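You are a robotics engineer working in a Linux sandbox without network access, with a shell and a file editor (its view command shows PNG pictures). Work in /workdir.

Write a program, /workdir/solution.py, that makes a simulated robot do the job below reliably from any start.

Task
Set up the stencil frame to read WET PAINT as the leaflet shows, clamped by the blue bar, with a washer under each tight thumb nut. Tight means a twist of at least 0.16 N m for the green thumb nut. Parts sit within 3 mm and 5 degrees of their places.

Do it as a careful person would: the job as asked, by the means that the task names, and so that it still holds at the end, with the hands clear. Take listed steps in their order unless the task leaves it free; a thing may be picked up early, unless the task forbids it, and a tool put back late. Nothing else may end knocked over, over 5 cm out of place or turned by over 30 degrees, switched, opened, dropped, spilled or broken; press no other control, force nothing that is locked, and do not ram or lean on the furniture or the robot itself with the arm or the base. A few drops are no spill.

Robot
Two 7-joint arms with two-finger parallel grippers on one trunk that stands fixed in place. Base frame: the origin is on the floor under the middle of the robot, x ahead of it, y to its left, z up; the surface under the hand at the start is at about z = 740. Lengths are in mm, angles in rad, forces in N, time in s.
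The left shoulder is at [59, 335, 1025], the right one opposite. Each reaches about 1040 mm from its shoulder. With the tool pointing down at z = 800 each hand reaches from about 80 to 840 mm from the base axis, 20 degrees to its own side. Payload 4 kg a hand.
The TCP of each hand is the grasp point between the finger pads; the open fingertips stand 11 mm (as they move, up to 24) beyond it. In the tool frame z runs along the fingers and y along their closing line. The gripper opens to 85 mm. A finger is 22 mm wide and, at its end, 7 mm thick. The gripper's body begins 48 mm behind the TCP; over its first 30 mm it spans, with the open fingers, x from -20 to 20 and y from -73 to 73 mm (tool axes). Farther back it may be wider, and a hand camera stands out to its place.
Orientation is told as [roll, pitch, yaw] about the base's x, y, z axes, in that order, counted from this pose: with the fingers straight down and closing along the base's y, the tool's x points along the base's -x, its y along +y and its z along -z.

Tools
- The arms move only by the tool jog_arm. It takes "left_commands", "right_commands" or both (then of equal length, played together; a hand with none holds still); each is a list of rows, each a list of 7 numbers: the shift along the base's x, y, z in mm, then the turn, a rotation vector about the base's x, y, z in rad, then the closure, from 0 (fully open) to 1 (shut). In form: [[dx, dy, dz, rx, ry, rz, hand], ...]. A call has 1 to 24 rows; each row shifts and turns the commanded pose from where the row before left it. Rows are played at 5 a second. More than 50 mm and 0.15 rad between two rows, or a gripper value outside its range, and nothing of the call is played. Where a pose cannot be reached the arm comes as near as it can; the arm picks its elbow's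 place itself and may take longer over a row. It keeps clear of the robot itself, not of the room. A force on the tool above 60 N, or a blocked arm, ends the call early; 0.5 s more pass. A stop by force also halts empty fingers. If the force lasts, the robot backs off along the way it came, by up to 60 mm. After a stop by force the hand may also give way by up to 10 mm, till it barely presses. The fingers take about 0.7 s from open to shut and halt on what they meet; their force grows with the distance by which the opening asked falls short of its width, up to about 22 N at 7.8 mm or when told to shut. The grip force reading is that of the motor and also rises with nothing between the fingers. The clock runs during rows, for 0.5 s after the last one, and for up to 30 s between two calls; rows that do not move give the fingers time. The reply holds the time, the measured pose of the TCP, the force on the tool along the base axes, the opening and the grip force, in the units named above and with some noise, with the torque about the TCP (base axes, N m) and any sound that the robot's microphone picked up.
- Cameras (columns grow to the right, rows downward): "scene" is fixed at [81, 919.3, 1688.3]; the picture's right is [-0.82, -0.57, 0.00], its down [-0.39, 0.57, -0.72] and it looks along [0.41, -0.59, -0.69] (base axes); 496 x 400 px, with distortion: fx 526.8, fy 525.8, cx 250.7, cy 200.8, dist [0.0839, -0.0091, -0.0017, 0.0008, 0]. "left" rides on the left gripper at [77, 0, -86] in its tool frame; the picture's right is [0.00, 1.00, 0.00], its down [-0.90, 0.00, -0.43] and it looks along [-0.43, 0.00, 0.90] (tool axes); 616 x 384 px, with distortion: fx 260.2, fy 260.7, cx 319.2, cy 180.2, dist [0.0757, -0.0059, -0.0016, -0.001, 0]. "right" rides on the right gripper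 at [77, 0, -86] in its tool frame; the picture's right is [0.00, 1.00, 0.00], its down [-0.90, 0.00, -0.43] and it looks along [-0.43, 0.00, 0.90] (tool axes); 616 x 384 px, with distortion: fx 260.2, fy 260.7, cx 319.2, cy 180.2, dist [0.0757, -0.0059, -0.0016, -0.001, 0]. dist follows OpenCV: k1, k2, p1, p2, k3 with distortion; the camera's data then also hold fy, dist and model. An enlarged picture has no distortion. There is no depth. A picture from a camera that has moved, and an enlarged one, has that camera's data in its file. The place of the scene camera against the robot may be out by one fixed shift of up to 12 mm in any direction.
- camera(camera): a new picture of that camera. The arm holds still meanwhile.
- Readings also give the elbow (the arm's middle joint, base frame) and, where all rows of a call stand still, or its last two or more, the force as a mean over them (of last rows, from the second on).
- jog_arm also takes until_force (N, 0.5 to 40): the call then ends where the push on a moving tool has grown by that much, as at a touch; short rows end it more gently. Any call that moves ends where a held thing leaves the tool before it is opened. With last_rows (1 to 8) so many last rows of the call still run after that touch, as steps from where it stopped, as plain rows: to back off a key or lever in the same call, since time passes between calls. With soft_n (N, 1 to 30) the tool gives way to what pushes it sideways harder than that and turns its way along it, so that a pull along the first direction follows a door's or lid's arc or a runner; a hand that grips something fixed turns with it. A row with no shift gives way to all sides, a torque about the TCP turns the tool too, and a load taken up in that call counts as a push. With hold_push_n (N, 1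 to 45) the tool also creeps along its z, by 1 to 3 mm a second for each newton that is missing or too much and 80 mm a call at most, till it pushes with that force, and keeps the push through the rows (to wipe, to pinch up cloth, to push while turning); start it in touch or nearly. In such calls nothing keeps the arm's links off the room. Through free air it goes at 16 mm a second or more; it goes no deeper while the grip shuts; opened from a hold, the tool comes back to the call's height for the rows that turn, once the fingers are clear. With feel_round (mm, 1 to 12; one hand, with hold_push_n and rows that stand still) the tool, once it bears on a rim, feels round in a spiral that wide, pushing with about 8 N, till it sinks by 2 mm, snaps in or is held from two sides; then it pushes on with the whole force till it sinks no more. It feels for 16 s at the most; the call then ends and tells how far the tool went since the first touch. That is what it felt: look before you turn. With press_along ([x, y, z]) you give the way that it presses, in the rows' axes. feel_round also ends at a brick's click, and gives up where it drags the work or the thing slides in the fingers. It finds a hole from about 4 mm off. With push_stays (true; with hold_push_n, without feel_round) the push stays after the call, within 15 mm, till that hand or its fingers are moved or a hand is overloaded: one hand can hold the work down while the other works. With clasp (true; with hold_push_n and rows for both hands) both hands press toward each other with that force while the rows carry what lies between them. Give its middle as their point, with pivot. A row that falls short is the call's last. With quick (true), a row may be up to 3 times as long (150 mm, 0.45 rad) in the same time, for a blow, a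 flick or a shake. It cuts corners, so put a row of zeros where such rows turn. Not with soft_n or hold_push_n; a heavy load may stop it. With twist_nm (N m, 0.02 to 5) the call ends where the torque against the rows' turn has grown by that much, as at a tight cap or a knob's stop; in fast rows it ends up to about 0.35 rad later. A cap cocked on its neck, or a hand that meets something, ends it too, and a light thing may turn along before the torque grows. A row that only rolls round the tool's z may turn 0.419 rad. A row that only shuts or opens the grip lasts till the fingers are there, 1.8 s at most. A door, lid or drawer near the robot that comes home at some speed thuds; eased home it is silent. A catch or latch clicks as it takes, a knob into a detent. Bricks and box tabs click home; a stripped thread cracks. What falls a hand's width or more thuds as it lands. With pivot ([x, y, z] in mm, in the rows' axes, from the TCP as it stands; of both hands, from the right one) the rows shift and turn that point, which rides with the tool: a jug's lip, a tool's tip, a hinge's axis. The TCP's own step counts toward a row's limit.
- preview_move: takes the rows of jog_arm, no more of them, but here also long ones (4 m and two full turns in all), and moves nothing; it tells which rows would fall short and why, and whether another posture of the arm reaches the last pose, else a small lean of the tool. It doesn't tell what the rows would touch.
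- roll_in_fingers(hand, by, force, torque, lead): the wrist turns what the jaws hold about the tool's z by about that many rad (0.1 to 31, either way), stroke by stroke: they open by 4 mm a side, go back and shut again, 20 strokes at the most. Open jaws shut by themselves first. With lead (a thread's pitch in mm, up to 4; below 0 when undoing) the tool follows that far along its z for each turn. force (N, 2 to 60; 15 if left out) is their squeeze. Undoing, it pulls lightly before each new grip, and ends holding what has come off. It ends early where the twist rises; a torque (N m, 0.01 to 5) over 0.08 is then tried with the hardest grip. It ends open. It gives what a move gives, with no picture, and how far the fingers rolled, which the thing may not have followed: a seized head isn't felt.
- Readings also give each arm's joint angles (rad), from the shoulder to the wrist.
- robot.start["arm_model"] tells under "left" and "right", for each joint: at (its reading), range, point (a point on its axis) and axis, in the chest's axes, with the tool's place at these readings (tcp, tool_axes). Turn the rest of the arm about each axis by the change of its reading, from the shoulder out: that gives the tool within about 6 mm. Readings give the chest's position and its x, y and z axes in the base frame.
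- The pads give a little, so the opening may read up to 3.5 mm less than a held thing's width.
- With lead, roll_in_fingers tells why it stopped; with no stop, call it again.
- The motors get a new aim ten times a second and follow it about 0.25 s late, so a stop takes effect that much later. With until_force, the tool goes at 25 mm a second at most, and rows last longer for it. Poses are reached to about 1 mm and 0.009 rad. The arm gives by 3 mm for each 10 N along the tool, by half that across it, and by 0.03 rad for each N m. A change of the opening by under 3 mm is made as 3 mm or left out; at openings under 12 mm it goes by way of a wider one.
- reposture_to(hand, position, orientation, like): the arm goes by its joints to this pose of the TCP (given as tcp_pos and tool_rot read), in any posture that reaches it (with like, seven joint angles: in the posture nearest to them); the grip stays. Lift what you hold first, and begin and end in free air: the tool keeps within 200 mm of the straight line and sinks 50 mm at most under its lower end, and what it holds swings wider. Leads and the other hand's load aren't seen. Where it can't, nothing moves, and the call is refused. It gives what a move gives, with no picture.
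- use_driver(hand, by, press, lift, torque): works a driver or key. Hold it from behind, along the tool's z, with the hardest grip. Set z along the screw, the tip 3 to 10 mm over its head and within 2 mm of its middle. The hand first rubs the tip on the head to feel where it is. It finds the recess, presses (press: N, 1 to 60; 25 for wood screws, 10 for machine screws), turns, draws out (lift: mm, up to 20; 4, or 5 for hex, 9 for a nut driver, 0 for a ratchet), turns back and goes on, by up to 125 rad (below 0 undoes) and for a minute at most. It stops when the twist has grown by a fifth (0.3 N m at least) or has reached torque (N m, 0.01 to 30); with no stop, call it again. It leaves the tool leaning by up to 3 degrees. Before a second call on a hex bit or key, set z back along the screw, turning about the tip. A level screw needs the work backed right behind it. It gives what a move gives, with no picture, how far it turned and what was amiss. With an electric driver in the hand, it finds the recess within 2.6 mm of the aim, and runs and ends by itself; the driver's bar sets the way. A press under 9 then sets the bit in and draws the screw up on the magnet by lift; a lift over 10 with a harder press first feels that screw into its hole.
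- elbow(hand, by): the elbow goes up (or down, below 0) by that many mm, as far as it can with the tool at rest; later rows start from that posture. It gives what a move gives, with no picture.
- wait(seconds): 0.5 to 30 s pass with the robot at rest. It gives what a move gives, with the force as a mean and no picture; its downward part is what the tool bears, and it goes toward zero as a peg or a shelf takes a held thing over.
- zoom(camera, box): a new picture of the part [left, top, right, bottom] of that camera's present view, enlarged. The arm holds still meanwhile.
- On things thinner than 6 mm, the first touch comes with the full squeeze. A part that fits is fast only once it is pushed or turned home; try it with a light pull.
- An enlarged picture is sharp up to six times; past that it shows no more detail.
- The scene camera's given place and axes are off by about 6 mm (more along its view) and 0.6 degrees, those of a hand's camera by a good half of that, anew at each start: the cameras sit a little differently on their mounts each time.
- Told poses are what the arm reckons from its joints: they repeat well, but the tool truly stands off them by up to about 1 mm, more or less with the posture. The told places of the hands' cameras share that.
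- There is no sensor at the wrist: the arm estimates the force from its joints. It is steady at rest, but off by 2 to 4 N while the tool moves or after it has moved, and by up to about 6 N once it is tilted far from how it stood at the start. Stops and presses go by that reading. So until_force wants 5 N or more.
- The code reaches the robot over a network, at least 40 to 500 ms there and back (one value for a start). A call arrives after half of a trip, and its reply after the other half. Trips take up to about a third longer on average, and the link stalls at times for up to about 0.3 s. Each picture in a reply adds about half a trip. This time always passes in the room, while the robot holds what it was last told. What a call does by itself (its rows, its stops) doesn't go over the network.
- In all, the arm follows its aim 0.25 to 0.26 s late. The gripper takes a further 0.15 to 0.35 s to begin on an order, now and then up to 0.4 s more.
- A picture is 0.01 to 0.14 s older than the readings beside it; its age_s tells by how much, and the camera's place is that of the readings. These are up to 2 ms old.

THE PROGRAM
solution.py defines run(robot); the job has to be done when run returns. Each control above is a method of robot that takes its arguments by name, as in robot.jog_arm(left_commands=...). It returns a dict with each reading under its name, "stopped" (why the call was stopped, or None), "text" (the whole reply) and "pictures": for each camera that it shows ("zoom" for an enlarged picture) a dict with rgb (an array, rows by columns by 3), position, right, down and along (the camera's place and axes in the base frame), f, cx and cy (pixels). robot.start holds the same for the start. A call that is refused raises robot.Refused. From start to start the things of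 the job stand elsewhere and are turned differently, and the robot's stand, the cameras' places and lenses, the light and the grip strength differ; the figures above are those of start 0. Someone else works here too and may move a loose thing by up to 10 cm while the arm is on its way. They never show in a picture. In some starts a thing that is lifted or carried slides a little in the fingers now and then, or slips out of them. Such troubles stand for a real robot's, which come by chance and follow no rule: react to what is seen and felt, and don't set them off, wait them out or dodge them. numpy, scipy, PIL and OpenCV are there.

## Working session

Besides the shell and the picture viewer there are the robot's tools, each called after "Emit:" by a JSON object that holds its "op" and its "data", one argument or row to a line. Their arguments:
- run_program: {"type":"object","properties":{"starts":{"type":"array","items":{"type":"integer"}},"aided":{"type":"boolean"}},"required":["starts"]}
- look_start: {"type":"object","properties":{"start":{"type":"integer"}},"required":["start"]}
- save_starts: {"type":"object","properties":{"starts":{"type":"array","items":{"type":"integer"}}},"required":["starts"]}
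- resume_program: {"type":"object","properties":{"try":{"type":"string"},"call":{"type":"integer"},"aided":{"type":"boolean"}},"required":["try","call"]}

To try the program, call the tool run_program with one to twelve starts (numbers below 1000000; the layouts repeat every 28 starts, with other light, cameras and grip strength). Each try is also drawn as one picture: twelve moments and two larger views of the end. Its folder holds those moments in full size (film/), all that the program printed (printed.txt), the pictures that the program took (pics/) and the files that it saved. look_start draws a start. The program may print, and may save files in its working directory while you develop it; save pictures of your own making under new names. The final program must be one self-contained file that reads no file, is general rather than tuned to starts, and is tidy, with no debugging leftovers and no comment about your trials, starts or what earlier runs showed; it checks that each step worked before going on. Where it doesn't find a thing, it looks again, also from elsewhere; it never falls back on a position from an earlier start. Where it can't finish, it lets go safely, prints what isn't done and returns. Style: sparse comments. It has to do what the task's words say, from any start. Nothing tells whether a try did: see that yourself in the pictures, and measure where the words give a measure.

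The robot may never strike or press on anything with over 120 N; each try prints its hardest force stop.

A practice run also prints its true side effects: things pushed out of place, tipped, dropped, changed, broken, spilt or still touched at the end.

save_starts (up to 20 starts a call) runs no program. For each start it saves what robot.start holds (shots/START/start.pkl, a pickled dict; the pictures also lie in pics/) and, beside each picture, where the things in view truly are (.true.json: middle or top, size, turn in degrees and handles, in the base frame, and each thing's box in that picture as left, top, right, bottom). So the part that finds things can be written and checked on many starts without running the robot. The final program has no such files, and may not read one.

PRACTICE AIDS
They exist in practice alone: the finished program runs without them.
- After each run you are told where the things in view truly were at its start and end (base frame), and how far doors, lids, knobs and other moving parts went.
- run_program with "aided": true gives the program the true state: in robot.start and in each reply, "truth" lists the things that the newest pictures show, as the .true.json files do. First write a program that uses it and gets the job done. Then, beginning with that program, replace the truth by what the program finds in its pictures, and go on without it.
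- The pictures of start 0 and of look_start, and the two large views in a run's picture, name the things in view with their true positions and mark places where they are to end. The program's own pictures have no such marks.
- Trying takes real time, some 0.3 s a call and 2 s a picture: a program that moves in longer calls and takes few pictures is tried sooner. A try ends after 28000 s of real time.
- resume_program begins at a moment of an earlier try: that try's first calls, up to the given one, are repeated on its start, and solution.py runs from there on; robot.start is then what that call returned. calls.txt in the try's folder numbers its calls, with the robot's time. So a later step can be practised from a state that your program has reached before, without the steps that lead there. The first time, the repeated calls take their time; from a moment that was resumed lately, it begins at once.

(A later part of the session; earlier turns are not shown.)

Emit:
{"op": "run_program", "data": {
  "starts": [43,42,44,45,46,47,48,34,36,39,41,56]
}}

```text
start 43: the program ran to its end; ended at 1219 s after 502 calls; force stops 0; side effects: none; picture: runs/046_start43/film.png
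truly, at the start (base frame, mm): stencil frame middle [601.0, 176.0, 761.0], turned -91.0 degrees; letter stencil middle [733.0, 30.0, 748.0], turned -82.0 degrees; letter stencil middle [723.0, 299.0, 748.0], turned -91.0 degrees; letter stencil middle [737.0, -168.0, 748.0], turned -115.0 degrees; blank stencil middle [752.0, 158.0, 748.0], turned -104.0 degrees; letter stencil middle [859.0, 488.0, 748.0], turned 54.0 degrees; letter stencil middle [736.0, -56.0, 748.0], turned 136.0 degrees; letter stencil middle [730.0, 242.0, 748.0], turned -86.0 degrees; letter stencil middle [749.0, 390.0, 748.0], turned -62.0 degrees; letter stencil middle [729.0, 91.0, 748.0], turned -85.0 degrees; blue clamp bar middle [499.0, 161.0, 746.0], turned -82.0 degrees; steel washer middle [630.0, 439.0, 757.0], turned 64.0 degrees; steel washer middle [595.0, -77.0, 757.0], turned 103.0 degrees; green thumb nut middle [497.0, 433.0, 748.0], turned 105.0 degrees; green thumb nut middle [620.0, -156.0, 748.0], turned 140.0 degrees; orange end disc middle [570.0, -290.0, 745.0], turned 90.0 degrees
truly, at the end (base frame, mm): stencil frame middle [601.0, 176.0, 761.0], turned -91.0 degrees; letter stencil middle [602.0, 324.0, 759.0], turned -91.0 degrees; letter stencil middle [601.0, 287.0, 759.0], turned -91.0 degrees; letter stencil middle [600.0, 28.0, 759.0], turned -91.0 degrees; blank stencil middle [601.0, 214.0, 759.0], turned -91.0 degrees; letter stencil middle [601.0, 176.0, 759.0], turned -90.0 degrees; letter stencil middle [600.0, 139.0, 759.0], turned -91.0 degrees; letter stencil middle [600.0, 102.0, 759.0], turned -91.0 degrees; letter stencil middle [600.0, 65.0, 759.0], turned -91.0 degrees; letter stencil middle [601.0, 250.0, 759.0], turned -91.0 degrees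; blue clamp bar middle [619.0, 176.0, 759.0], turned -90.0 degrees; steel washer middle [621.0, 365.0, 766.0], turned 179.0 degrees; green thumb nut middle [621.0, 366.0, 775.0], turned 33.0 degrees; green thumb nut middle [617.0, -14.0, 775.0], turned 89.0 degrees; narrow blue ring middle [530.0, -505.0, 746.0], turned 90.0 degrees; narrow blue ring middle [580.0, -375.0, 746.0], turned 90.0 degrees
.67, 0.07, -0.05]]
  roll 0.21 None 16.581 [1.1 0.5] 38.5
  roll 0.21 None 12.741 [ 0.6 -0.1] 38.5
  roll 0.21 None 2.094 [1.3 0.1] 38.5
  #180 frame r frame q1.00 s0.37 (-0.0 0.2 0.1 | 0.04 0.02 0.09)
  #181 seated r nut q1.00 s0.65 (-0.0 -0.0 -0.3 | 0.10 0.05 -0.00)
  sits [[0.06, -0.02, -0.31]]
  #182 frame r frame q1.00 s0.27 (0.1 -0.1 -0.2 | -0.01 -0.05 0.02)
  #183 seated r nut q1.00 s0.67 (-0.1 -0.0 -0.1 | 0.08 -0.45 -0.00)
  roll 0.1 the twist at the wrist rose to the torque asked for 7.557 [0.2 0.3] 38.5
  #184 frame r frame q1.00 s0.24 (0.1 0.0 -0.3 | -0.13 -0.11 -0.05)
  #185 seated r nut q1.00 s0.67 (-0.0 0.1 -0.5 | 0.00 -0.19 0.00)
  #186 frame l frame q1.00 s0.25 (0.2 -0.1 -0.6 | -0.02 0.14 0.06)
  #187 seated l nut q1.00 s0.67 (-0.1 0.1 -0.4 | -0.31 -0.38 0.00)
  roll 0.21 the twist at the wrist rose to the torque asked for 6.458 [0.2 1. ] 38.1
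  roll 0.36 the twist at the wrist rose to the torque asked for 0.297 [-0.3  0.1] 38.5
  roll 0.36 the twist at the wrist rose to the torque asked for 0.017 [-0.6  0.1] 38.5
  roll 0.36 the twist at the wrist rose to the torque asked for 0.017 [-0.7  0.4] 38.5
  #188 frame l frame q1.00 s0.27 (-0.1 -0.7 -0.2 | 0.02 0.04 0.07)
  #189 seated l nut q1.00 s0.65 (-0.1 0.0 -0.6 | -0.40 -0.14 -0.00)
  #190 frame l frame q1.00 s0.20 (-0.4 0.0 0.0 | -0.05 0.01 -0.01)
  #191 seated l nut q1.00 s0.67 (-0.2 -0.1 -0.8 | 0.12 -0.65 0.00)
  roll 0.21 the twist at the wrist rose to the torque asked for 0.017 [-0.2 -0. ] 39.2
  roll 0.36 the twist at the wrist rose to the torque asked for 0.035 [-0.2  0.2] 38.5
  roll 0.36 the twist at the wrist rose to the torque asked for 0.017 [ 0.  -0.2] 38.5
  roll 0.36 the twist at the wrist rose to the torque asked for 0.017 [-0.2 -0.3] 38.5
  #192 frame l frame q1.00 s0.16 (-0.2 -0.3 0.1 | -0.14 0.01 -0.01)
  #193 seated l nut q1.00 s0.67 (-0.1 -0.1 -0.7 | 0.11 -0.55 -0.00)
  #194 frame l frame q1.00 s0.20 (0.8 0.5 -0.1 | 0.01 0.01 -0.03)
  #195 seated l nut q1.00 s0.67 (-0.1 0.0 -0.6 | -0.20 -0.24 0.00)
  roll 0.21 the twist at the wrist rose to the torque asked for 0.0 [-0.2 -0.4] 38.5
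  roll 0.36 the twist at the wrist rose to the torque asked for 0.017 [-0.5 -0.4] 38.5
  roll 0.36 the twist at the wrist rose to the torque asked for 0.017 [-0.4  0.4] 38.5
  roll 0.36 the twist at the wrist rose to the torque asked for 0.017 [-0.5 -0. ] 38.5
  #196 frame l frame q1.00 s0.26 (-0.1 -0.5 -0.4 | 0.00 0.09 0.10)
  #197 seated l nut q1.00 s0.67 (-0.1 0.0 -0.6 | -0.25 -0.25 -0.00)

start 42: the program ran to its end; ended at 1083 s after 539 calls; force stops 0; side effects: none; picture: runs/046_start42/film.png
truly, at the start (base frame, mm): stencil frame middle [552.0, 171.0, 761.0], turned -89.0 degrees; letter stencil middle [670.0, 18.0, 748.0], turned -81.0 degrees; letter stencil middle [685.0, 314.0, 748.0], turned -77.0 degrees; letter stencil middle [672.0, -156.0, 748.0], turned 5.0 degrees; blank stencil middle [675.0, 158.0, 748.0], turned -75.0 degrees; letter stencil middle [658.0, 545.0, 748.0], turned 114.0 degrees; letter stencil middle [684.0, -52.0, 748.0], turned -100.0 degrees; letter stencil middle [676.0, 237.0, 748.0], turned -92.0 degrees; letter stencil middle [673.0, 395.0, 748.0], turned -91.0 degrees; letter stencil middle [662.0, 95.0, 748.0], turned -89.0 degrees; blue clamp bar middle [444.0, 265.0, 746.0], turned -90.0 degrees; steel washer middle [564.0, 446.0, 757.0], turned 63.0 degrees; steel washer middle [582.0, -123.0, 757.0], turned 102.0 degrees; green thumb nut middle [554.0, 517.0, 748.0], turned 120.0 degrees; green thumb nut middle [440.0, -8.0, 748.0], turned -173.0 degrees; washer rest middle [582.0, -123.0, 748.0], turned -78.0 degrees
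truly, at the end (base frame, mm): stencil frame middle [551.0, 171.0, 761.0], turned -89.0 degrees; letter stencil middle [548.0, 320.0, 759.0], turned -89.0 degrees; letter stencil middle [549.0, 283.0, 759.0], turned -89.0 degrees; blank stencil middle [550.0, 209.0, 759.0], turned -88.0 degrees; letter stencil middle [551.0, 171.0, 759.0], turned -89.0 degrees; letter stencil middle [550.0, 245.0, 759.0], turned -89.0 degrees; blue clamp bar middle [570.0, 171.0, 759.0], turned 91.0 degrees; steel washer middle [565.0, 361.0, 766.0], turned -179.0 degrees; green thumb nut middle [565.0, 362.0, 775.0], turned 60.0 degrees; narrow blue ring middle [480.0, -505.0, 746.0], turned 90.0 degrees; narrow blue ring middle [530.0, -375.0, 746.0], turned 90.0 degrees; washer rest middle [564.0, 445.0, 748.0], turned -117.0 degrees; orange end disc middle [520.0, -290.0, 745.0], turned 90.0 degrees; long white spacer middle [610.0, -370.0, 750.0], turned 90.0 degrees
0.12, -0.62]]
  roll 0.21 None 16.93 [-0.3  0.2] 38.4
  roll 0.21 None 12.566 [0.5 0.1] 38.4
  roll 0.21 None 1.92 [ 0.2 -0. ] 38.4
  #180 frame r frame q1.00 s0.35 (-0.1 0.1 0.1 | 0.06 0.01 0.08)
  #181 seated r nut q1.00 s0.65 (-0.0 -0.0 -0.2 | -0.40 -0.22 -0.00)
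  sits [[-0.01, -0.02, -0.25]]
  #182 frame r frame q1.00 s0.25 (0.2 -0.3 0.5 | -0.07 0.12 0.01)
  #183 seated r nut q1.00 s0.67 (-0.0 -0.1 -0.4 | 0.59 0.14 0.00)
  roll 0.1 the twist at the wrist rose to the torque asked for 7.871 [-0.5 -0. ] 38.4
  #184 frame r frame q1.00 s0.27 (-0.1 -0.8 -0.0 | -0.01 -0.02 -0.03)
  #185 seated r nut q1.00 s0.68 (-0.1 0.0 -0.8 | 0.20 -0.54 0.00)
  #186 frame l frame q1.00 s0.19 (-0.1 0.6 -0.1 | 0.06 0.01 -0.03)
  #187 seated l nut q1.00 s0.67 (-0.1 -0.0 -0.7 | 0.23 -0.00 -0.00)
  roll 0.21 the twist at the wrist rose to the torque asked for 6.51 [-0.1  0.3] 38.4
  roll 0.36 the twist at the wrist rose to the torque asked for 0.297 [-0.4  0.3] 38.4
  roll 0.36 the twist at the wrist rose to the torque asked for 0.017 [-0.4  0.6] 38.1
  roll 0.36 the twist at the wrist rose to the torque asked for 0.017 [-0.1  0.2] 38.1
  #188 frame l frame q1.00 s0.28 (0.1 0.1 -0.4 | -0.01 0.10 0.02)
  #189 seated l nut q1.00 s0.65 (-0.1 -0.0 -0.9 | -0.10 -0.18 -0.00)
  #190 frame l frame q1.00 s0.27 (-0.1 -0.4 0.1 | -0.04 0.03 -0.04)
  #191 seated l nut q1.00 s0.67 (-0.1 -0.0 -0.9 | 0.23 -0.16 0.00)
  roll 0.21 the twist at the wrist rose to the torque asked for 0.035 [-0.1 -0.3] 38.4
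  roll 0.36 the twist at the wrist rose to the torque asked for 0.017 [-0.1 -0.7] 38.4
  roll 0.36 the twist at the wrist rose to the torque asked for 0.017 [-0.1  0.9] 38.4
  roll 0.36 the twist at the wrist rose to the torque asked for 0.035 [-0.1 -0. ] 38.4
  #192 frame l frame q1.00 s0.17 (0.0 0.1 -0.1 | -0.02 0.00 -0.03)
  #193 seated l nut q1.00 s0.67 (-0.1 -0.1 -0.9 | 0.33 -0.21 0.00)
  #194 frame l frame q1.00 s0.20 (0.1 0.2 0.0 | 0.02 0.01 0.01)
  #195 seated l nut q1.00 s0.67 (-0.1 -0.0 -0.7 | 0.10 -0.00 -0.00)
  roll 0.21 the twist at the wrist rose to the torque asked for 0.017 [-0.3  0.4] 39.1
  roll 0.36 the twist at the wrist rose to the torque asked for 0.017 [-0.5  0.3] 38.4
  roll 0.36 the twist at the wrist rose to the torque asked for 0.017 [-0.6  0.2] 38.4
  roll 0.36 the twist at the wrist rose to the torque asked for 0.017 [-0.5  0.5] 38.4
  #196 frame l frame q1.00 s0.27 (-0.2 -0.4 -0.2 | 0.03 0.05 0.07)
  #197 seated l nut q1.00 s0.67 (-0.1 -0.0 -1.0 | 0.09 -0.15 -0.00)

start 44: the program ran to its end; ended at 1123 s after 569 calls; force stops 0; side effects: none; picture: runs/046_start44/film.png
truly, at the start (base frame, mm): stencil frame middle [610.0, 151.0, 761.0], turned -90.0 degrees; letter stencil middle [738.0, 22.0, 748.0], turned -101.0 degrees; letter stencil middle [721.0, 293.0, 748.0], turned -82.0 degrees; letter stencil middle [752.0, -143.0, 748.0], turned 44.0 degrees; blank stencil middle [718.0, 155.0, 748.0], turned -86.0 degrees; letter stencil middle [596.0, 497.0, 748.0], turned 80.0 degrees; letter stencil middle [743.0, -49.0, 748.0], turned -100.0 degrees; letter stencil middle [730.0, 235.0, 748.0], turned -89.0 degrees; letter stencil middle [718.0, 400.0, 748.0], turned -64.0 degrees; letter stencil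 middle [748.0, 82.0, 748.0], turned -87.0 degrees; blue clamp bar middle [501.0, 152.0, 746.0], turned -98.0 degrees; steel washer middle [640.0, 428.0, 757.0], turned 90.0 degrees; steel washer middle [629.0, -121.0, 757.0], turned 75.0 degrees; green thumb nut middle [530.0, 394.0, 748.0], turned 51.0 degrees; green thumb nut middle [562.0, -125.0, 748.0], turned 114.0 degrees; washer rest middle [640.0, 428.0, 748.0], turned -90.0 degrees
truly, at the end (base frame, mm): stencil frame middle [607.0, 151.0, 761.0], turned -90.0 degrees; letter stencil middle [607.0, 299.0, 759.0], turned -90.0 degrees; letter stencil middle [607.0, 263.0, 759.0], turned -90.0 degrees; letter stencil middle [608.0, 3.0, 759.0], turned -90.0 degrees; blank stencil middle [607.0, 188.0, 759.0], turned -90.0 degrees; letter stencil middle [608.0, 151.0, 759.0], turned -90.0 degrees; letter stencil middle [608.0, 115.0, 759.0], turned -90.0 degrees; letter stencil middle [608.0, 78.0, 759.0], turned -90.0 degrees; letter stencil middle [608.0, 41.0, 759.0], turned -90.0 degrees; letter stencil middle [607.0, 226.0, 759.0], turned -91.0 degrees; blue clamp bar middle [626.0, 151.0, 759.0], turned 90.0 degrees; steel washer middle [625.0, 341.0, 766.0], turned 0.0 degrees; green thumb nut middle [625.0, 341.0, 775.0], turned 6.0 degrees; green thumb nut middle [626.0, -39.0, 775.0], turned -24.0 degrees; narrow blue ring middle [530.0, -505.0, 746.0], turned 90.0 degrees; narrow blue ring middle [580.0, -375.0, 746.0], turned 90.0 degrees
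 | 0.01 -0.04 -0.01)
  down False [[-0.18, -0.2, -0.58]]
  roll 0.21 None 16.93 [ 0.4 -0.4] 38.3
  roll 0.21 None 12.392 [-0.8 -0.4] 38.3
  roll 0.21 None 2.094 [-0.5 -0.3] 38.3
  #185 frame r frame q1.00 s0.36 (0.3 -0.2 0.1 | 0.06 0.01 -0.14)
  #186 seated r nut q1.00 s0.65 (-0.1 -0.0 -0.3 | -0.09 -0.30 -0.00)
  sits [[-0.02, -0.06, -0.29]]
  #187 frame r frame q1.00 s0.19 (-0.1 0.3 -0.1 | -0.03 0.03 -0.03)
  #188 seated r nut q1.00 s0.67 (-0.1 -0.1 -0.6 | 0.54 -0.07 0.00)
  roll 0.1 the twist at the wrist rose to the torque asked for 7.679 [-0.3  0.1] 38.0
  #189 frame r frame q1.00 s0.31 (-0.1 -0.1 -0.0 | 0.03 0.01 0.04)
  #190 seated r nut q1.00 s0.67 (-0.0 0.0 -0.8 | 0.35 -0.31 0.00)
  #191 frame l frame q1.00 s0.26 (0.3 -0.4 -0.1 | -0.06 0.07 -0.09)
  #192 seated l nut q1.00 s0.67 (-0.1 0.1 -0.3 | -0.28 0.11 -0.00)
  roll 0.21 the twist at the wrist rose to the torque asked for 5.463 [-0.4  0.1] 38.3
  roll 0.36 None 1.204 [-0.2  0.3] 38.0
  roll 0.36 the twist at the wrist rose to the torque asked for 0.017 [0.2 0.2] 38.0
  roll 0.36 the twist at the wrist rose to the torque asked for 0.017 [0.2 0.6] 38.0
  #193 frame l frame q1.00 s0.29 (-0.2 -0.2 -0.3 | 0.02 0.10 -0.03)
  #194 seated l nut q1.00 s0.65 (-0.1 0.0 -0.7 | -0.23 -0.02 -0.00)
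  #195 frame r frame q1.00 s0.21 (-0.3 0.4 -0.1 | 0.02 0.00 0.07)
  #196 seated r nut q1.00 s0.67 (-0.1 -0.1 -0.6 | 0.39 -0.02 0.00)
  roll 0.21 the twist at the wrist rose to the torque asked for 0.017 [-0.3  0. ] 38.0
  roll 0.36 the twist at the wrist rose to the torque asked for 0.017 [-0.4  0.1] 38.0
  roll 0.36 the twist at the wrist rose to the torque asked for 0.017 [-0.8  0.1] 38.0
  roll 0.36 the twist at the wrist rose to the torque asked for 0.017 [-0.9 -0.4] 38.0
  #197 frame r frame q1.00 s0.17 (-0.1 -0.6 -0.3 | 0.05 -0.00 -0.13)
  #198 seated r nut q1.00 s0.67 (-0.1 -0.0 -0.7 | 0.09 -0.13 0.00)
  #199 frame l frame q1.00 s0.27 (0.5 -0.1 -0.1 | 0.01 0.06 -0.03)
  #200 seated l nut q1.00 s0.67 (-0.1 0.0 -0.7 | 0.06 -0.22 -0.00)
  roll 0.21 the twist at the wrist rose to the torque asked for 0.017 [-0.5 -0.1] 39.3
  roll 0.36 the twist at the wrist rose to the torque asked for 0.017 [-0.8 -0.1] 38.0
  roll 0.36 the twist at the wrist rose to the torque asked for 0.017 [-1.2 -0.5] 38.3
  roll 0.36 the twist at the wrist rose to the torque asked for 0.017 [-1.4  0. ] 38.3
  #201 frame l frame q1.00 s0.27 (-0.2 -0.8 -0.1 | 0.01 0.08 0.17)
  #202 seated l nut q1.00 s0.67 (-0.1 -0.0 -0.7 | 0.23 -0.18 -0.00)

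start 45: the program ran to its end; ended at 1127 s after 510 calls; force stops 0; side effects: none; picture: runs/046_start45/film.png
truly, at the start (base frame, mm): stencil frame middle [556.0, 58.0, 761.0], turned -89.0 degrees; letter stencil middle [694.0, -73.0, 748.0], turned -86.0 degrees; letter stencil middle [685.0, 195.0, 748.0], turned -76.0 degrees; letter stencil middle [672.0, -260.0, 748.0], turned -49.0 degrees; blank stencil middle [668.0, 66.0, 748.0], turned -95.0 degrees; letter stencil middle [676.0, 429.0, 748.0], turned 20.0 degrees; letter stencil middle [684.0, -137.0, 748.0], turned -101.0 degrees; letter stencil middle [701.0, 131.0, 748.0], turned -90.0 degrees; letter stencil middle [672.0, 260.0, 748.0], turned -86.0 degrees; letter stencil middle [677.0, -1.0, 748.0], turned -93.0 degrees; blue clamp bar middle [434.0, 63.0, 746.0], turned -79.0 degrees; steel washer middle [547.0, 345.0, 757.0], turned 74.0 degrees; steel washer middle [564.0, -256.0, 757.0], turned 105.0 degrees; green thumb nut middle [482.0, 379.0, 748.0], turned -139.0 degrees; green thumb nut middle [601.0, -194.0, 748.0], turned 180.0 degrees; orange end disc middle [520.0, -390.0, 745.0], turned 90.0 degrees
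truly, at the end (base frame, mm): stencil frame middle [555.0, 57.0, 761.0], turned -89.0 degrees; letter stencil middle [552.0, 205.0, 759.0], turned -89.0 degrees; letter stencil middle [552.0, 169.0, 759.0], turned -89.0 degrees; letter stencil middle [559.0, -90.0, 759.0], turned -89.0 degrees; blank stencil middle [554.0, 95.0, 759.0], turned -89.0 degrees; letter stencil middle [555.0, 58.0, 759.0], turned -89.0 degrees; letter stencil middle [556.0, 21.0, 759.0], turned -89.0 degrees; letter stencil middle [557.0, -16.0, 759.0], turned -89.0 degrees; letter stencil middle [557.0, -53.0, 759.0], turned -89.0 degrees; letter stencil middle [553.0, 132.0, 759.0], turned -89.0 degrees; blue clamp bar middle [574.0, 58.0, 759.0], turned -89.0 degrees; steel washer middle [569.0, 248.0, 766.0], turned 1.0 degrees; green thumb nut middle [568.0, 248.0, 775.0], turned 21.0 degrees; green thumb nut middle [578.0, -132.0, 775.0], turned -146.0 degrees; orange end disc middle [520.0, -390.0, 745.0], turned 90.0 degrees; red spout cap middle [465.0, 590.0, 748.0], turned 90.0 degrees
e [[-0.71, -0.11, 0.22]]
  roll 0.21 None 17.104 [0.2 0.2] 38.9
  roll 0.21 None 12.566 [-0.4 -0.5] 38.9
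  roll 0.21 None 1.745 [-0.6 -0.7] 38.9
  #176 frame r frame q1.00 s0.39 (0.7 0.2 0.1 | 0.08 0.01 0.02)
  #177 seated r nut q1.00 s0.65 (0.1 -0.1 0.1 | 0.49 0.56 0.00)
  sits [[-0.12, -0.08, 0.08]]
  #178 frame r frame q1.00 s0.25 (-0.2 0.0 0.5 | 0.00 0.09 0.04)
  #179 seated r nut q1.00 s0.67 (-0.1 -0.1 -0.3 | 0.42 -0.06 -0.00)
  roll 0.1 the twist at the wrist rose to the torque asked for 8.081 [ 0.5 -0.3] 38.9
  #180 frame r frame q1.00 s0.33 (0.2 -0.1 -0.2 | -0.03 -0.08 -0.01)
  #181 seated r nut q1.00 s0.65 (-0.0 0.1 -0.5 | 0.05 -0.18 0.00)
  #182 frame l frame q1.00 s0.19 (-0.4 0.3 -0.0 | 0.01 -0.00 -0.01)
  #183 seated l nut q1.00 s0.67 (-0.1 0.0 -0.5 | 0.04 -0.30 -0.00)
  roll 0.21 the twist at the wrist rose to the torque asked for 5.69 [ 0.1 -0.6] 37.3
  roll 0.36 the twist at the wrist rose to the torque asked for 0.873 [-0.2  0.6] 38.1
  roll 0.36 the twist at the wrist rose to the torque asked for 0.017 [-0.6 -0.2] 38.1
  roll 0.36 the twist at the wrist rose to the torque asked for 0.035 [-1.  -0.3] 38.1
  #184 frame l frame q1.00 s0.27 (0.1 -0.1 0.1 | -0.01 -0.03 0.07)
  #185 seated l nut q1.00 s0.67 (-0.0 0.1 -0.6 | -0.30 0.21 -0.00)
  #186 frame r frame q1.00 s0.27 (-0.2 -0.4 0.3 | 0.05 0.09 -0.02)
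  #187 seated r nut q1.00 s0.67 (-0.1 -0.0 -0.7 | 0.21 -0.11 -0.00)
  roll 0.21 the twist at the wrist rose to the torque asked for 0.017 [-0.2  0. ] 38.1
  roll 0.36 the twist at the wrist rose to the torque asked for 0.017 [-0.2 -0.2] 38.1
  roll 0.36 the twist at the wrist rose to the torque asked for 0.0 [-0.3 -0.3] 38.1
  roll 0.36 the twist at the wrist rose to the torque asked for 0.017 [-0.4 -0.4] 38.1
  #188 frame r frame q1.00 s0.16 (0.0 -0.2 0.0 | 0.04 -0.00 -0.04)
  #189 seated r nut q1.00 s0.67 (-0.1 -0.1 -0.6 | 0.22 -0.08 0.00)
  #190 frame l frame q1.00 s0.21 (-0.0 0.4 0.1 | -0.02 -0.02 0.06)
  #191 seated l nut q1.00 s0.67 (-0.1 -0.0 -0.7 | 0.13 -0.25 -0.00)
  roll 0.21 the twist at the wrist rose to the torque asked for 0.0 [-0. -0.] 38.9
  roll 0.36 the twist at the wrist rose to the torque asked for 0.367 [-0.3 -0.1] 39.2
  roll 0.36 the twist at the wrist rose to the torque asked for 0.017 [-0.3  0.5] 38.1
  roll 0.36 the twist at the wrist rose to the torque asked for 0.017 [-0.2  0.7] 38.1
  #192 frame l frame q1.00 s0.28 (0.4 -0.2 0.3 | 0.01 -0.05 0.02)
  #193 seated l nut q1.00 s0.65 (-0.1 -0.1 -0.4 | 0.34 -0.01 0.00)

start 46: the program ran to its end; ended at 1158 s after 491 calls; force stops 0; side effects: none; picture: runs/046_start46/film.png
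truly, at the start (base frame, mm): stencil frame middle [553.0, 186.0, 761.0], turned -88.0 degrees; letter stencil middle [688.0, 70.0, 748.0], turned -93.0 degrees; letter stencil middle [692.0, 355.0, 748.0], turned -100.0 degrees; letter stencil middle [751.0, -148.0, 748.0], turned -142.0 degrees; blank stencil middle [697.0, 221.0, 748.0], turned -92.0 degrees; letter stencil middle [682.0, 571.0, 748.0], turned -79.0 degrees; letter stencil middle [672.0, -6.0, 748.0], turned -78.0 degrees; letter stencil middle [680.0, 292.0, 748.0], turned -87.0 degrees; letter stencil middle [734.0, 440.0, 748.0], turned -79.0 degrees; letter stencil middle [664.0, 147.0, 748.0], turned -96.0 degrees; blue clamp bar middle [411.0, 100.0, 746.0], turned -104.0 degrees; steel washer middle [592.0, 456.0, 757.0], turned 110.0 degrees; steel washer middle [611.0, -97.0, 757.0], turned 71.0 degrees; green thumb nut middle [424.0, 421.0, 748.0], turned 118.0 degrees; green thumb nut middle [426.0, -155.0, 748.0], turned -84.0 degrees; washer rest middle [611.0, -97.0, 748.0], turned -109.0 degrees
truly, at the end (base frame, mm): stencil frame middle [552.0, 186.0, 761.0], turned -88.0 degrees; letter stencil middle [547.0, 335.0, 759.0], turned -88.0 degrees; letter stencil middle [548.0, 297.0, 759.0], turned -88.0 degrees; letter stencil middle [558.0, 38.0, 759.0], turned -87.0 degrees; blank stencil middle [550.0, 224.0, 759.0], turned -88.0 degrees; letter stencil middle [552.0, 186.0, 759.0], turned -88.0 degrees; letter stencil middle [554.0, 150.0, 759.0], turned -88.0 degrees; letter stencil middle [556.0, 113.0, 759.0], turned -88.0 degrees; letter stencil middle [558.0, 75.0, 759.0], turned -88.0 degrees; letter stencil middle [549.0, 261.0, 759.0], turned -88.0 degrees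; blue clamp bar middle [570.0, 187.0, 759.0], turned 92.0 degrees; steel washer middle [563.0, 377.0, 766.0], turned 2.0 degrees; green thumb nut middle [563.0, 377.0, 775.0], turned -149.0 degrees; green thumb nut middle [578.0, -3.0, 775.0], turned -172.0 degrees; narrow blue ring middle [480.0, -455.0, 746.0], turned 90.0 degrees; narrow blue ring middle [530.0, -325.0, 746.0], turned 90.0 degrees
.08, -0.79]]
  roll 0.21 None 16.755 [ 0.4 -0.5] 38.2
  roll 0.21 None 12.566 [-0.  -0.3] 37.8
  roll 0.21 None 2.094 [0.3 0.4] 37.8
  #173 frame r frame q1.00 s0.38 (0.7 0.1 0.1 | 0.16 0.01 -0.02)
  #174 seated r nut q1.00 s0.65 (-0.0 0.1 -0.6 | -0.36 0.06 -0.00)
  sits [[-0.05, -0.03, -0.57]]
  #175 frame r frame q1.00 s0.26 (-0.4 0.0 -0.1 | 0.00 -0.01 0.01)
  #176 seated r nut q1.00 s0.67 (-0.1 -0.1 -0.9 | 0.34 -0.06 -0.00)
  roll 0.1 the twist at the wrist rose to the torque asked for 7.679 [-0.   0.1] 37.8
  #177 frame r frame q1.00 s0.33 (0.1 0.2 0.1 | -0.03 0.03 0.04)
  #178 seated r nut q1.00 s0.65 (-0.0 0.0 -0.9 | 0.20 -0.16 0.00)
  #179 frame l frame q1.00 s0.26 (0.0 -0.2 -0.5 | 0.01 0.12 -0.01)
  #180 seated l nut q1.00 s0.67 (-0.1 0.1 -0.4 | -0.22 -0.27 -0.00)
  roll 0.21 the twist at the wrist rose to the torque asked for 5.498 [-0.5  0.8] 39.4
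  roll 0.36 the twist at the wrist rose to the torque asked for 1.047 [-0.3  0.9] 38.2
  roll 0.36 the twist at the wrist rose to the torque asked for 0.017 [-0.2 -0.2] 38.2
  roll 0.36 the twist at the wrist rose to the torque asked for 0.384 [-0.4 -0. ] 38.2
  #181 frame l frame q1.00 s0.31 (-0.2 -0.1 -0.4 | 0.01 0.08 0.01)
  #182 seated l nut q1.00 s0.65 (-0.0 0.1 -0.5 | -0.24 -0.11 0.00)
  #183 frame l frame q1.00 s0.27 (0.0 -1.6 -0.5 | 0.11 -0.06 -0.03)
  #184 seated l nut q1.00 s0.67 (-0.1 -0.1 -0.7 | 0.24 -0.15 0.00)
  roll 0.21 the twist at the wrist rose to the torque asked for 0.017 [0.2 0. ] 37.8
  roll 0.36 the twist at the wrist rose to the torque asked for 0.017 [-0.2 -0.1] 37.8
  roll 0.36 the twist at the wrist rose to the torque asked for 0.017 [-0.2  0.2] 37.8
  roll 0.36 the twist at the wrist rose to the torque asked for 0.017 [-0.8  1.1] 37.8
  #185 frame l frame q1.00 s0.17 (0.1 -0.1 -0.3 | 0.06 -0.02 -0.06)
  #186 seated l nut q1.00 s0.67 (-0.1 -0.1 -0.7 | 0.37 -0.26 0.00)
  #187 frame l frame q1.00 s0.21 (-0.2 1.4 -0.0 | -0.08 -0.03 0.01)
  #188 seated l nut q1.00 s0.67 (-0.1 0.0 -0.5 | -0.17 -0.41 -0.00)
  roll 0.21 the twist at the wrist rose to the torque asked for 0.017 [-0.5 -0.5] 38.6
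  roll 0.36 the twist at the wrist rose to the torque asked for 0.035 [-0.1  0.4] 39.4
  roll 0.36 the twist at the wrist rose to the torque asked for 0.017 [-0.1  0.5] 38.2
  roll 0.36 the twist at the wrist rose to the torque asked for 0.0 [-0.1  0.5] 38.2
  #189 frame l frame q1.00 s0.27 (-0.0 -0.1 -0.3 | -0.01 0.07 0.05)
  #190 seated l nut q1.00 s0.67 (-0.1 -0.0 -0.5 | -0.16 -0.28 -0.00)

start 47: the program ran to its end; ended at 1073 s after 518 calls; force stops 0; side effects: none; picture: runs/046_start47/film.png
truly, at the start (base frame, mm): stencil frame middle [568.0, 69.0, 761.0], turned -86.0 degrees; letter stencil middle [708.0, -73.0, 748.0], turned -105.0 degrees; letter stencil middle [739.0, 198.0, 748.0], turned -97.0 degrees; letter stencil middle [790.0, -236.0, 748.0], turned -83.0 degrees; blank stencil middle [722.0, 60.0, 748.0], turned -91.0 degrees; letter stencil middle [742.0, 354.0, 748.0], turned -94.0 degrees; letter stencil middle [742.0, -161.0, 748.0], turned -65.0 degrees; letter stencil middle [752.0, 125.0, 748.0], turned -97.0 degrees; letter stencil middle [768.0, 295.0, 748.0], turned -91.0 degrees; letter stencil middle [695.0, -1.0, 748.0], turned -100.0 degrees; blue clamp bar middle [409.0, 49.0, 746.0], turned -110.0 degrees; steel washer middle [636.0, 353.0, 757.0], turned 111.0 degrees; steel washer middle [642.0, -205.0, 757.0], turned 93.0 degrees; green thumb nut middle [469.0, 276.0, 748.0], turned -93.0 degrees; green thumb nut middle [447.0, -240.0, 748.0], turned 46.0 degrees; washer rest middle [642.0, -205.0, 748.0], turned -87.0 degrees
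truly, at the end (base frame, mm): stencil frame middle [567.0, 69.0, 761.0], turned -86.0 degrees; letter stencil middle [556.0, 216.0, 759.0], turned -86.0 degrees; letter stencil middle [559.0, 180.0, 759.0], turned -86.0 degrees; letter stencil middle [577.0, -79.0, 759.0], turned -86.0 degrees; blank stencil middle [565.0, 106.0, 759.0], turned -86.0 degrees; letter stencil middle [567.0, 70.0, 759.0], turned -86.0 degrees; letter stencil middle [569.0, 32.0, 759.0], turned -87.0 degrees; letter stencil middle [572.0, -5.0, 759.0], turned -86.0 degrees; letter stencil middle [575.0, -42.0, 759.0], turned -86.0 degrees; letter stencil middle [561.0, 143.0, 759.0], turned -87.0 degrees; blue clamp bar middle [586.0, 70.0, 759.0], turned 94.0 degrees; steel washer middle [572.0, 259.0, 766.0], turned -176.0 degrees; green thumb nut middle [572.0, 260.0, 775.0], turned -153.0 degrees; green thumb nut middle [598.0, -120.0, 775.0], turned 99.0 degrees; orange end disc middle [570.0, -390.0, 745.0], turned 90.0 degrees; narrow blue ring middle [580.0, -475.0, 746.0], turned 90.0 degrees
 #175 grip r nut q0.95 s0.73 (0.1 0.1 -0.1 | 0.00 -0.20 -0.00)
  down False [[-0.43, -0.09, -0.39]]
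  roll 0.21 None 17.104 [-1.2 -0.5] 38.4
  roll 0.21 None 14.312 [-0.1 -0.3] 38.4
  #176 frame r frame q1.00 s0.37 (0.1 -0.4 0.2 | 0.07 0.08 0.04)
  #177 seated r nut q1.00 s0.67 (0.1 0.1 -0.3 | -0.15 0.27 -0.00)
  sits [[0.03, -0.08, -0.27]]
  #178 frame r frame q1.00 s0.19 (-0.2 0.2 -0.2 | 0.04 -0.01 -0.09)
  #179 seated r nut q1.00 s0.67 (-0.1 -0.1 -0.6 | 0.16 -0.14 0.00)
  roll 0.1 the twist at the wrist rose to the torque asked for 7.697 [-0.5 -0.2] 38.4
  #180 frame r frame q1.00 s0.28 (0.4 -0.3 0.3 | 0.04 0.09 0.08)
  #181 seated r nut q1.00 s0.67 (-0.0 0.0 -0.7 | 0.19 -0.03 0.00)
  #182 frame l frame q1.00 s0.19 (-0.5 -0.4 0.0 | -0.01 -0.01 0.10)
  #183 seated l nut q1.00 s0.67 (-0.1 -0.0 -0.2 | 0.05 -0.39 -0.00)
  roll 0.21 the twist at the wrist rose to the torque asked for 5.55 [-0.4  0.2] 38.4
  roll 0.36 None 1.204 [-0.3  0.2] 37.9
  roll 0.36 the twist at the wrist rose to the torque asked for 0.017 [-0.5  0.4] 37.9
  roll 0.36 the twist at the wrist rose to the torque asked for 0.017 [-0.6  0.4] 37.9
  #184 frame l frame q1.00 s0.25 (-0.0 -0.2 0.0 | 0.02 -0.00 0.05)
  #185 seated l nut q1.00 s0.65 (-0.1 0.0 -0.4 | -0.21 -0.29 0.00)
  #186 frame r frame q1.00 s0.21 (0.7 1.0 -0.1 | -0.03 0.01 -0.19)
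  #187 seated r nut q1.00 s0.67 (-0.1 -0.1 -0.9 | 0.34 -0.38 0.00)
  roll 0.21 the twist at the wrist rose to the torque asked for 0.035 [-0.8  0.5] 37.9
  roll 0.36 the twist at the wrist rose to the torque asked for 0.017 [-1.1 -0. ] 37.9
  roll 0.36 the twist at the wrist rose to the torque asked for 0.017 [-0.9 -0.8] 37.9
  roll 0.36 the twist at the wrist rose to the torque asked for 0.017 [-1.   0.1] 37.9
  #188 frame r frame q1.00 s0.17 (0.1 -0.8 -0.1 | 0.05 0.01 -0.07)
  #189 seated r nut q1.00 s0.67 (-0.1 -0.1 -0.8 | 0.13 -0.29 0.00)
  #190 frame l frame q1.00 s0.27 (-0.6 -0.5 0.4 | -0.05 -0.07 0.19)
  #191 seated l nut q1.00 s0.67 (-0.1 -0.0 -0.4 | -0.08 -0.35 -0.00)
  roll 0.21 the twist at the wrist rose to the torque asked for 0.0 [-0.4  0.4] 38.8
  roll 0.36 the twist at the wrist rose to the torque asked for 0.035 [-0.7  0.5] 39.2
  roll 0.36 the twist at the wrist rose to the torque asked for 0.017 [-1.3 -0.1] 38.4
  roll 0.36 the twist at the wrist rose to the torque asked for 0.017 [-1.3  0.7] 37.9
  #192 frame l frame q1.00 s0.27 (-0.2 -0.8 -0.0 | 0.01 -0.01 0.11)
  #193 seated l nut q1.00 s0.67 (-0.1 0.0 -0.6 | -0.16 -0.26 -0.00)

start 48: the program ran to its end; ended at 1203 s after 529 calls; force stops 0; side effects: none; picture: runs/046_start48/film.png
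truly, at the start (base frame, mm): stencil frame middle [565.0, 98.0, 761.0], turned -90.0 degrees; letter stencil middle [700.0, -39.0, 748.0], turned -97.0 degrees; letter stencil middle [684.0, 251.0, 748.0], turned -83.0 degrees; letter stencil middle [617.0, -259.0, 748.0], turned -166.0 degrees; blank stencil middle [694.0, 115.0, 748.0], turned -92.0 degrees; letter stencil middle [686.0, 425.0, 748.0], turned 167.0 degrees; letter stencil middle [688.0, -109.0, 748.0], turned -86.0 degrees; letter stencil middle [695.0, 185.0, 748.0], turned -89.0 degrees; letter stencil middle [677.0, 323.0, 748.0], turned -95.0 degrees; letter stencil middle [693.0, 49.0, 748.0], turned -71.0 degrees; blue clamp bar middle [428.0, 126.0, 746.0], turned -86.0 degrees; steel washer middle [578.0, 378.0, 757.0], turned 113.0 degrees; steel washer middle [597.0, -171.0, 757.0], turned 94.0 degrees; green thumb nut middle [502.0, 353.0, 748.0], turned 12.0 degrees; green thumb nut middle [416.0, -150.0, 748.0], turned -177.0 degrees; orange end disc middle [520.0, -340.0, 745.0], turned 90.0 degrees
truly, at the end (base frame, mm): stencil frame middle [564.0, 98.0, 761.0], turned -90.0 degrees; letter stencil middle [564.0, 246.0, 759.0], turned -90.0 degrees; letter stencil middle [564.0, 209.0, 759.0], turned -90.0 degrees; blank stencil middle [565.0, 135.0, 759.0], turned -90.0 degrees; letter stencil middle [565.0, 98.0, 759.0], turned -90.0 degrees; letter stencil middle [564.0, 61.0, 759.0], turned -90.0 degrees; letter stencil middle [565.0, 24.0, 759.0], turned -91.0 degrees; letter stencil middle [564.0, 172.0, 759.0], turned -90.0 degrees; blue clamp bar middle [583.0, 97.0, 759.0], turned -90.0 degrees; steel washer middle [583.0, 287.0, 766.0], turned -179.0 degrees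; green thumb nut middle [582.0, 288.0, 775.0], turned 121.0 degrees; narrow blue ring middle [480.0, -555.0, 746.0], turned 90.0 degrees; narrow blue ring middle [530.0, -425.0, 746.0], turned 90.0 degrees; orange end disc middle [520.0, -340.0, 745.0], turned 90.0 degrees; washer rest middle [578.0, 378.0, 748.0], turned -67.0 degrees; long white spacer middle [610.0, -420.0, 750.0], turned 90.0 degrees
 -0.12, -0.78]]
  roll 0.21 None 17.104 [ 0.7 -0.8] 38.7
  roll 0.21 None 12.392 [ 0.4 -0.6] 38.4
  roll 0.21 None 1.92 [ 0.7 -0.6] 38.4
  #182 frame r frame q1.00 s0.37 (1.0 0.1 -0.0 | 0.09 0.00 -0.05)
  #183 seated r nut q1.00 s0.65 (0.0 0.1 -0.6 | -0.02 0.24 -0.00)
  sits [[0.03, -0.04, -0.62]]
  #184 frame r frame q1.00 s0.19 (-0.6 -0.3 -0.1 | 0.02 -0.01 -0.01)
  #185 seated r nut q1.00 s0.67 (-0.1 -0.0 -0.5 | 0.01 -0.44 0.00)
  roll 0.1 the twist at the wrist rose to the torque asked for 8.343 [ 0.4 -0.5] 38.4
  #186 frame r frame q1.00 s0.31 (0.1 0.0 0.2 | -0.06 0.03 0.06)
  #187 seated r nut q1.00 s0.65 (-0.0 0.1 -0.9 | 0.01 0.05 0.00)
  #188 frame l frame q1.00 s0.18 (0.1 -0.5 -0.1 | 0.00 -0.00 -0.03)
  #189 seated l nut q1.00 s0.67 (-0.1 -0.0 -0.3 | 0.01 -0.36 0.00)
  roll 0.21 the twist at the wrist rose to the torque asked for 5.48 [0.1 0.2] 37.6
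  roll 0.36 the twist at the wrist rose to the torque asked for 0.646 [-0.2 -0.3] 38.4
  roll 0.36 the twist at the wrist rose to the torque asked for 0.384 [-0.7 -0.1] 38.0
  roll 0.36 the twist at the wrist rose to the torque asked for 0.017 [-0.3  0.3] 38.0
  #190 frame l frame q0.99 s0.30 (-0.3 -0.1 0.1 | -0.04 -0.04 0.10)
  #191 seated l nut q1.00 s0.65 (0.0 -0.1 -0.4 | -0.04 0.03 0.00)
  #192 frame r frame q1.00 s0.25 (-0.0 0.3 -0.2 | 0.00 -0.05 -0.07)
  #193 seated r nut q1.00 s0.67 (-0.1 0.0 -0.9 | -0.12 -0.59 0.00)
  roll 0.21 the twist at the wrist rose to the torque asked for 0.035 [-0.1 -0.1] 39.3
  roll 0.36 the twist at the wrist rose to the torque asked for 0.017 [-0.2  0.3] 38.0
  roll 0.36 the twist at the wrist rose to the torque asked for 0.017 [-0.1  0.7] 38.0
  roll 0.36 the twist at the wrist rose to the torque asked for 0.017 [-0.3 -0.3] 38.0
  #194 frame r frame q1.00 s0.15 (0.2 -0.3 0.0 | -0.05 0.01 -0.03)
  #195 seated r nut q1.00 s0.65 (-0.1 -0.1 -0.8 | 0.17 -0.54 0.00)
  #196 frame l frame q1.00 s0.21 (-0.4 -0.3 0.0 | -0.05 -0.01 0.06)
  #197 seated l nut q1.00 s0.67 (-0.1 0.0 -0.3 | -0.22 -0.47 0.00)
  roll 0.21 the twist at the wrist rose to the torque asked for 0.017 [-0.3  0. ] 39.3
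  roll 0.36 the twist at the wrist rose to the torque asked for 0.017 [-0.3  0. ] 38.4
  roll 0.36 the twist at the wrist rose to the torque asked for 0.017 [-0.4  0.2] 38.4
  roll 0.36 the twist at the wrist rose to the torque asked for 0.017 [-0.3  0.4] 38.7
  #198 frame l frame q1.00 s0.28 (0.2 -0.5 -0.1 | -0.03 0.04 0.02)
  #199 seated l nut q1.00 s0.65 (-0.1 0.0 -0.4 | -0.16 -0.28 -0.00)

start 34: the program ran to its end; ended at 1121 s after 538 calls; force stops 0; side effects: none; picture: runs/046_start34/film.png
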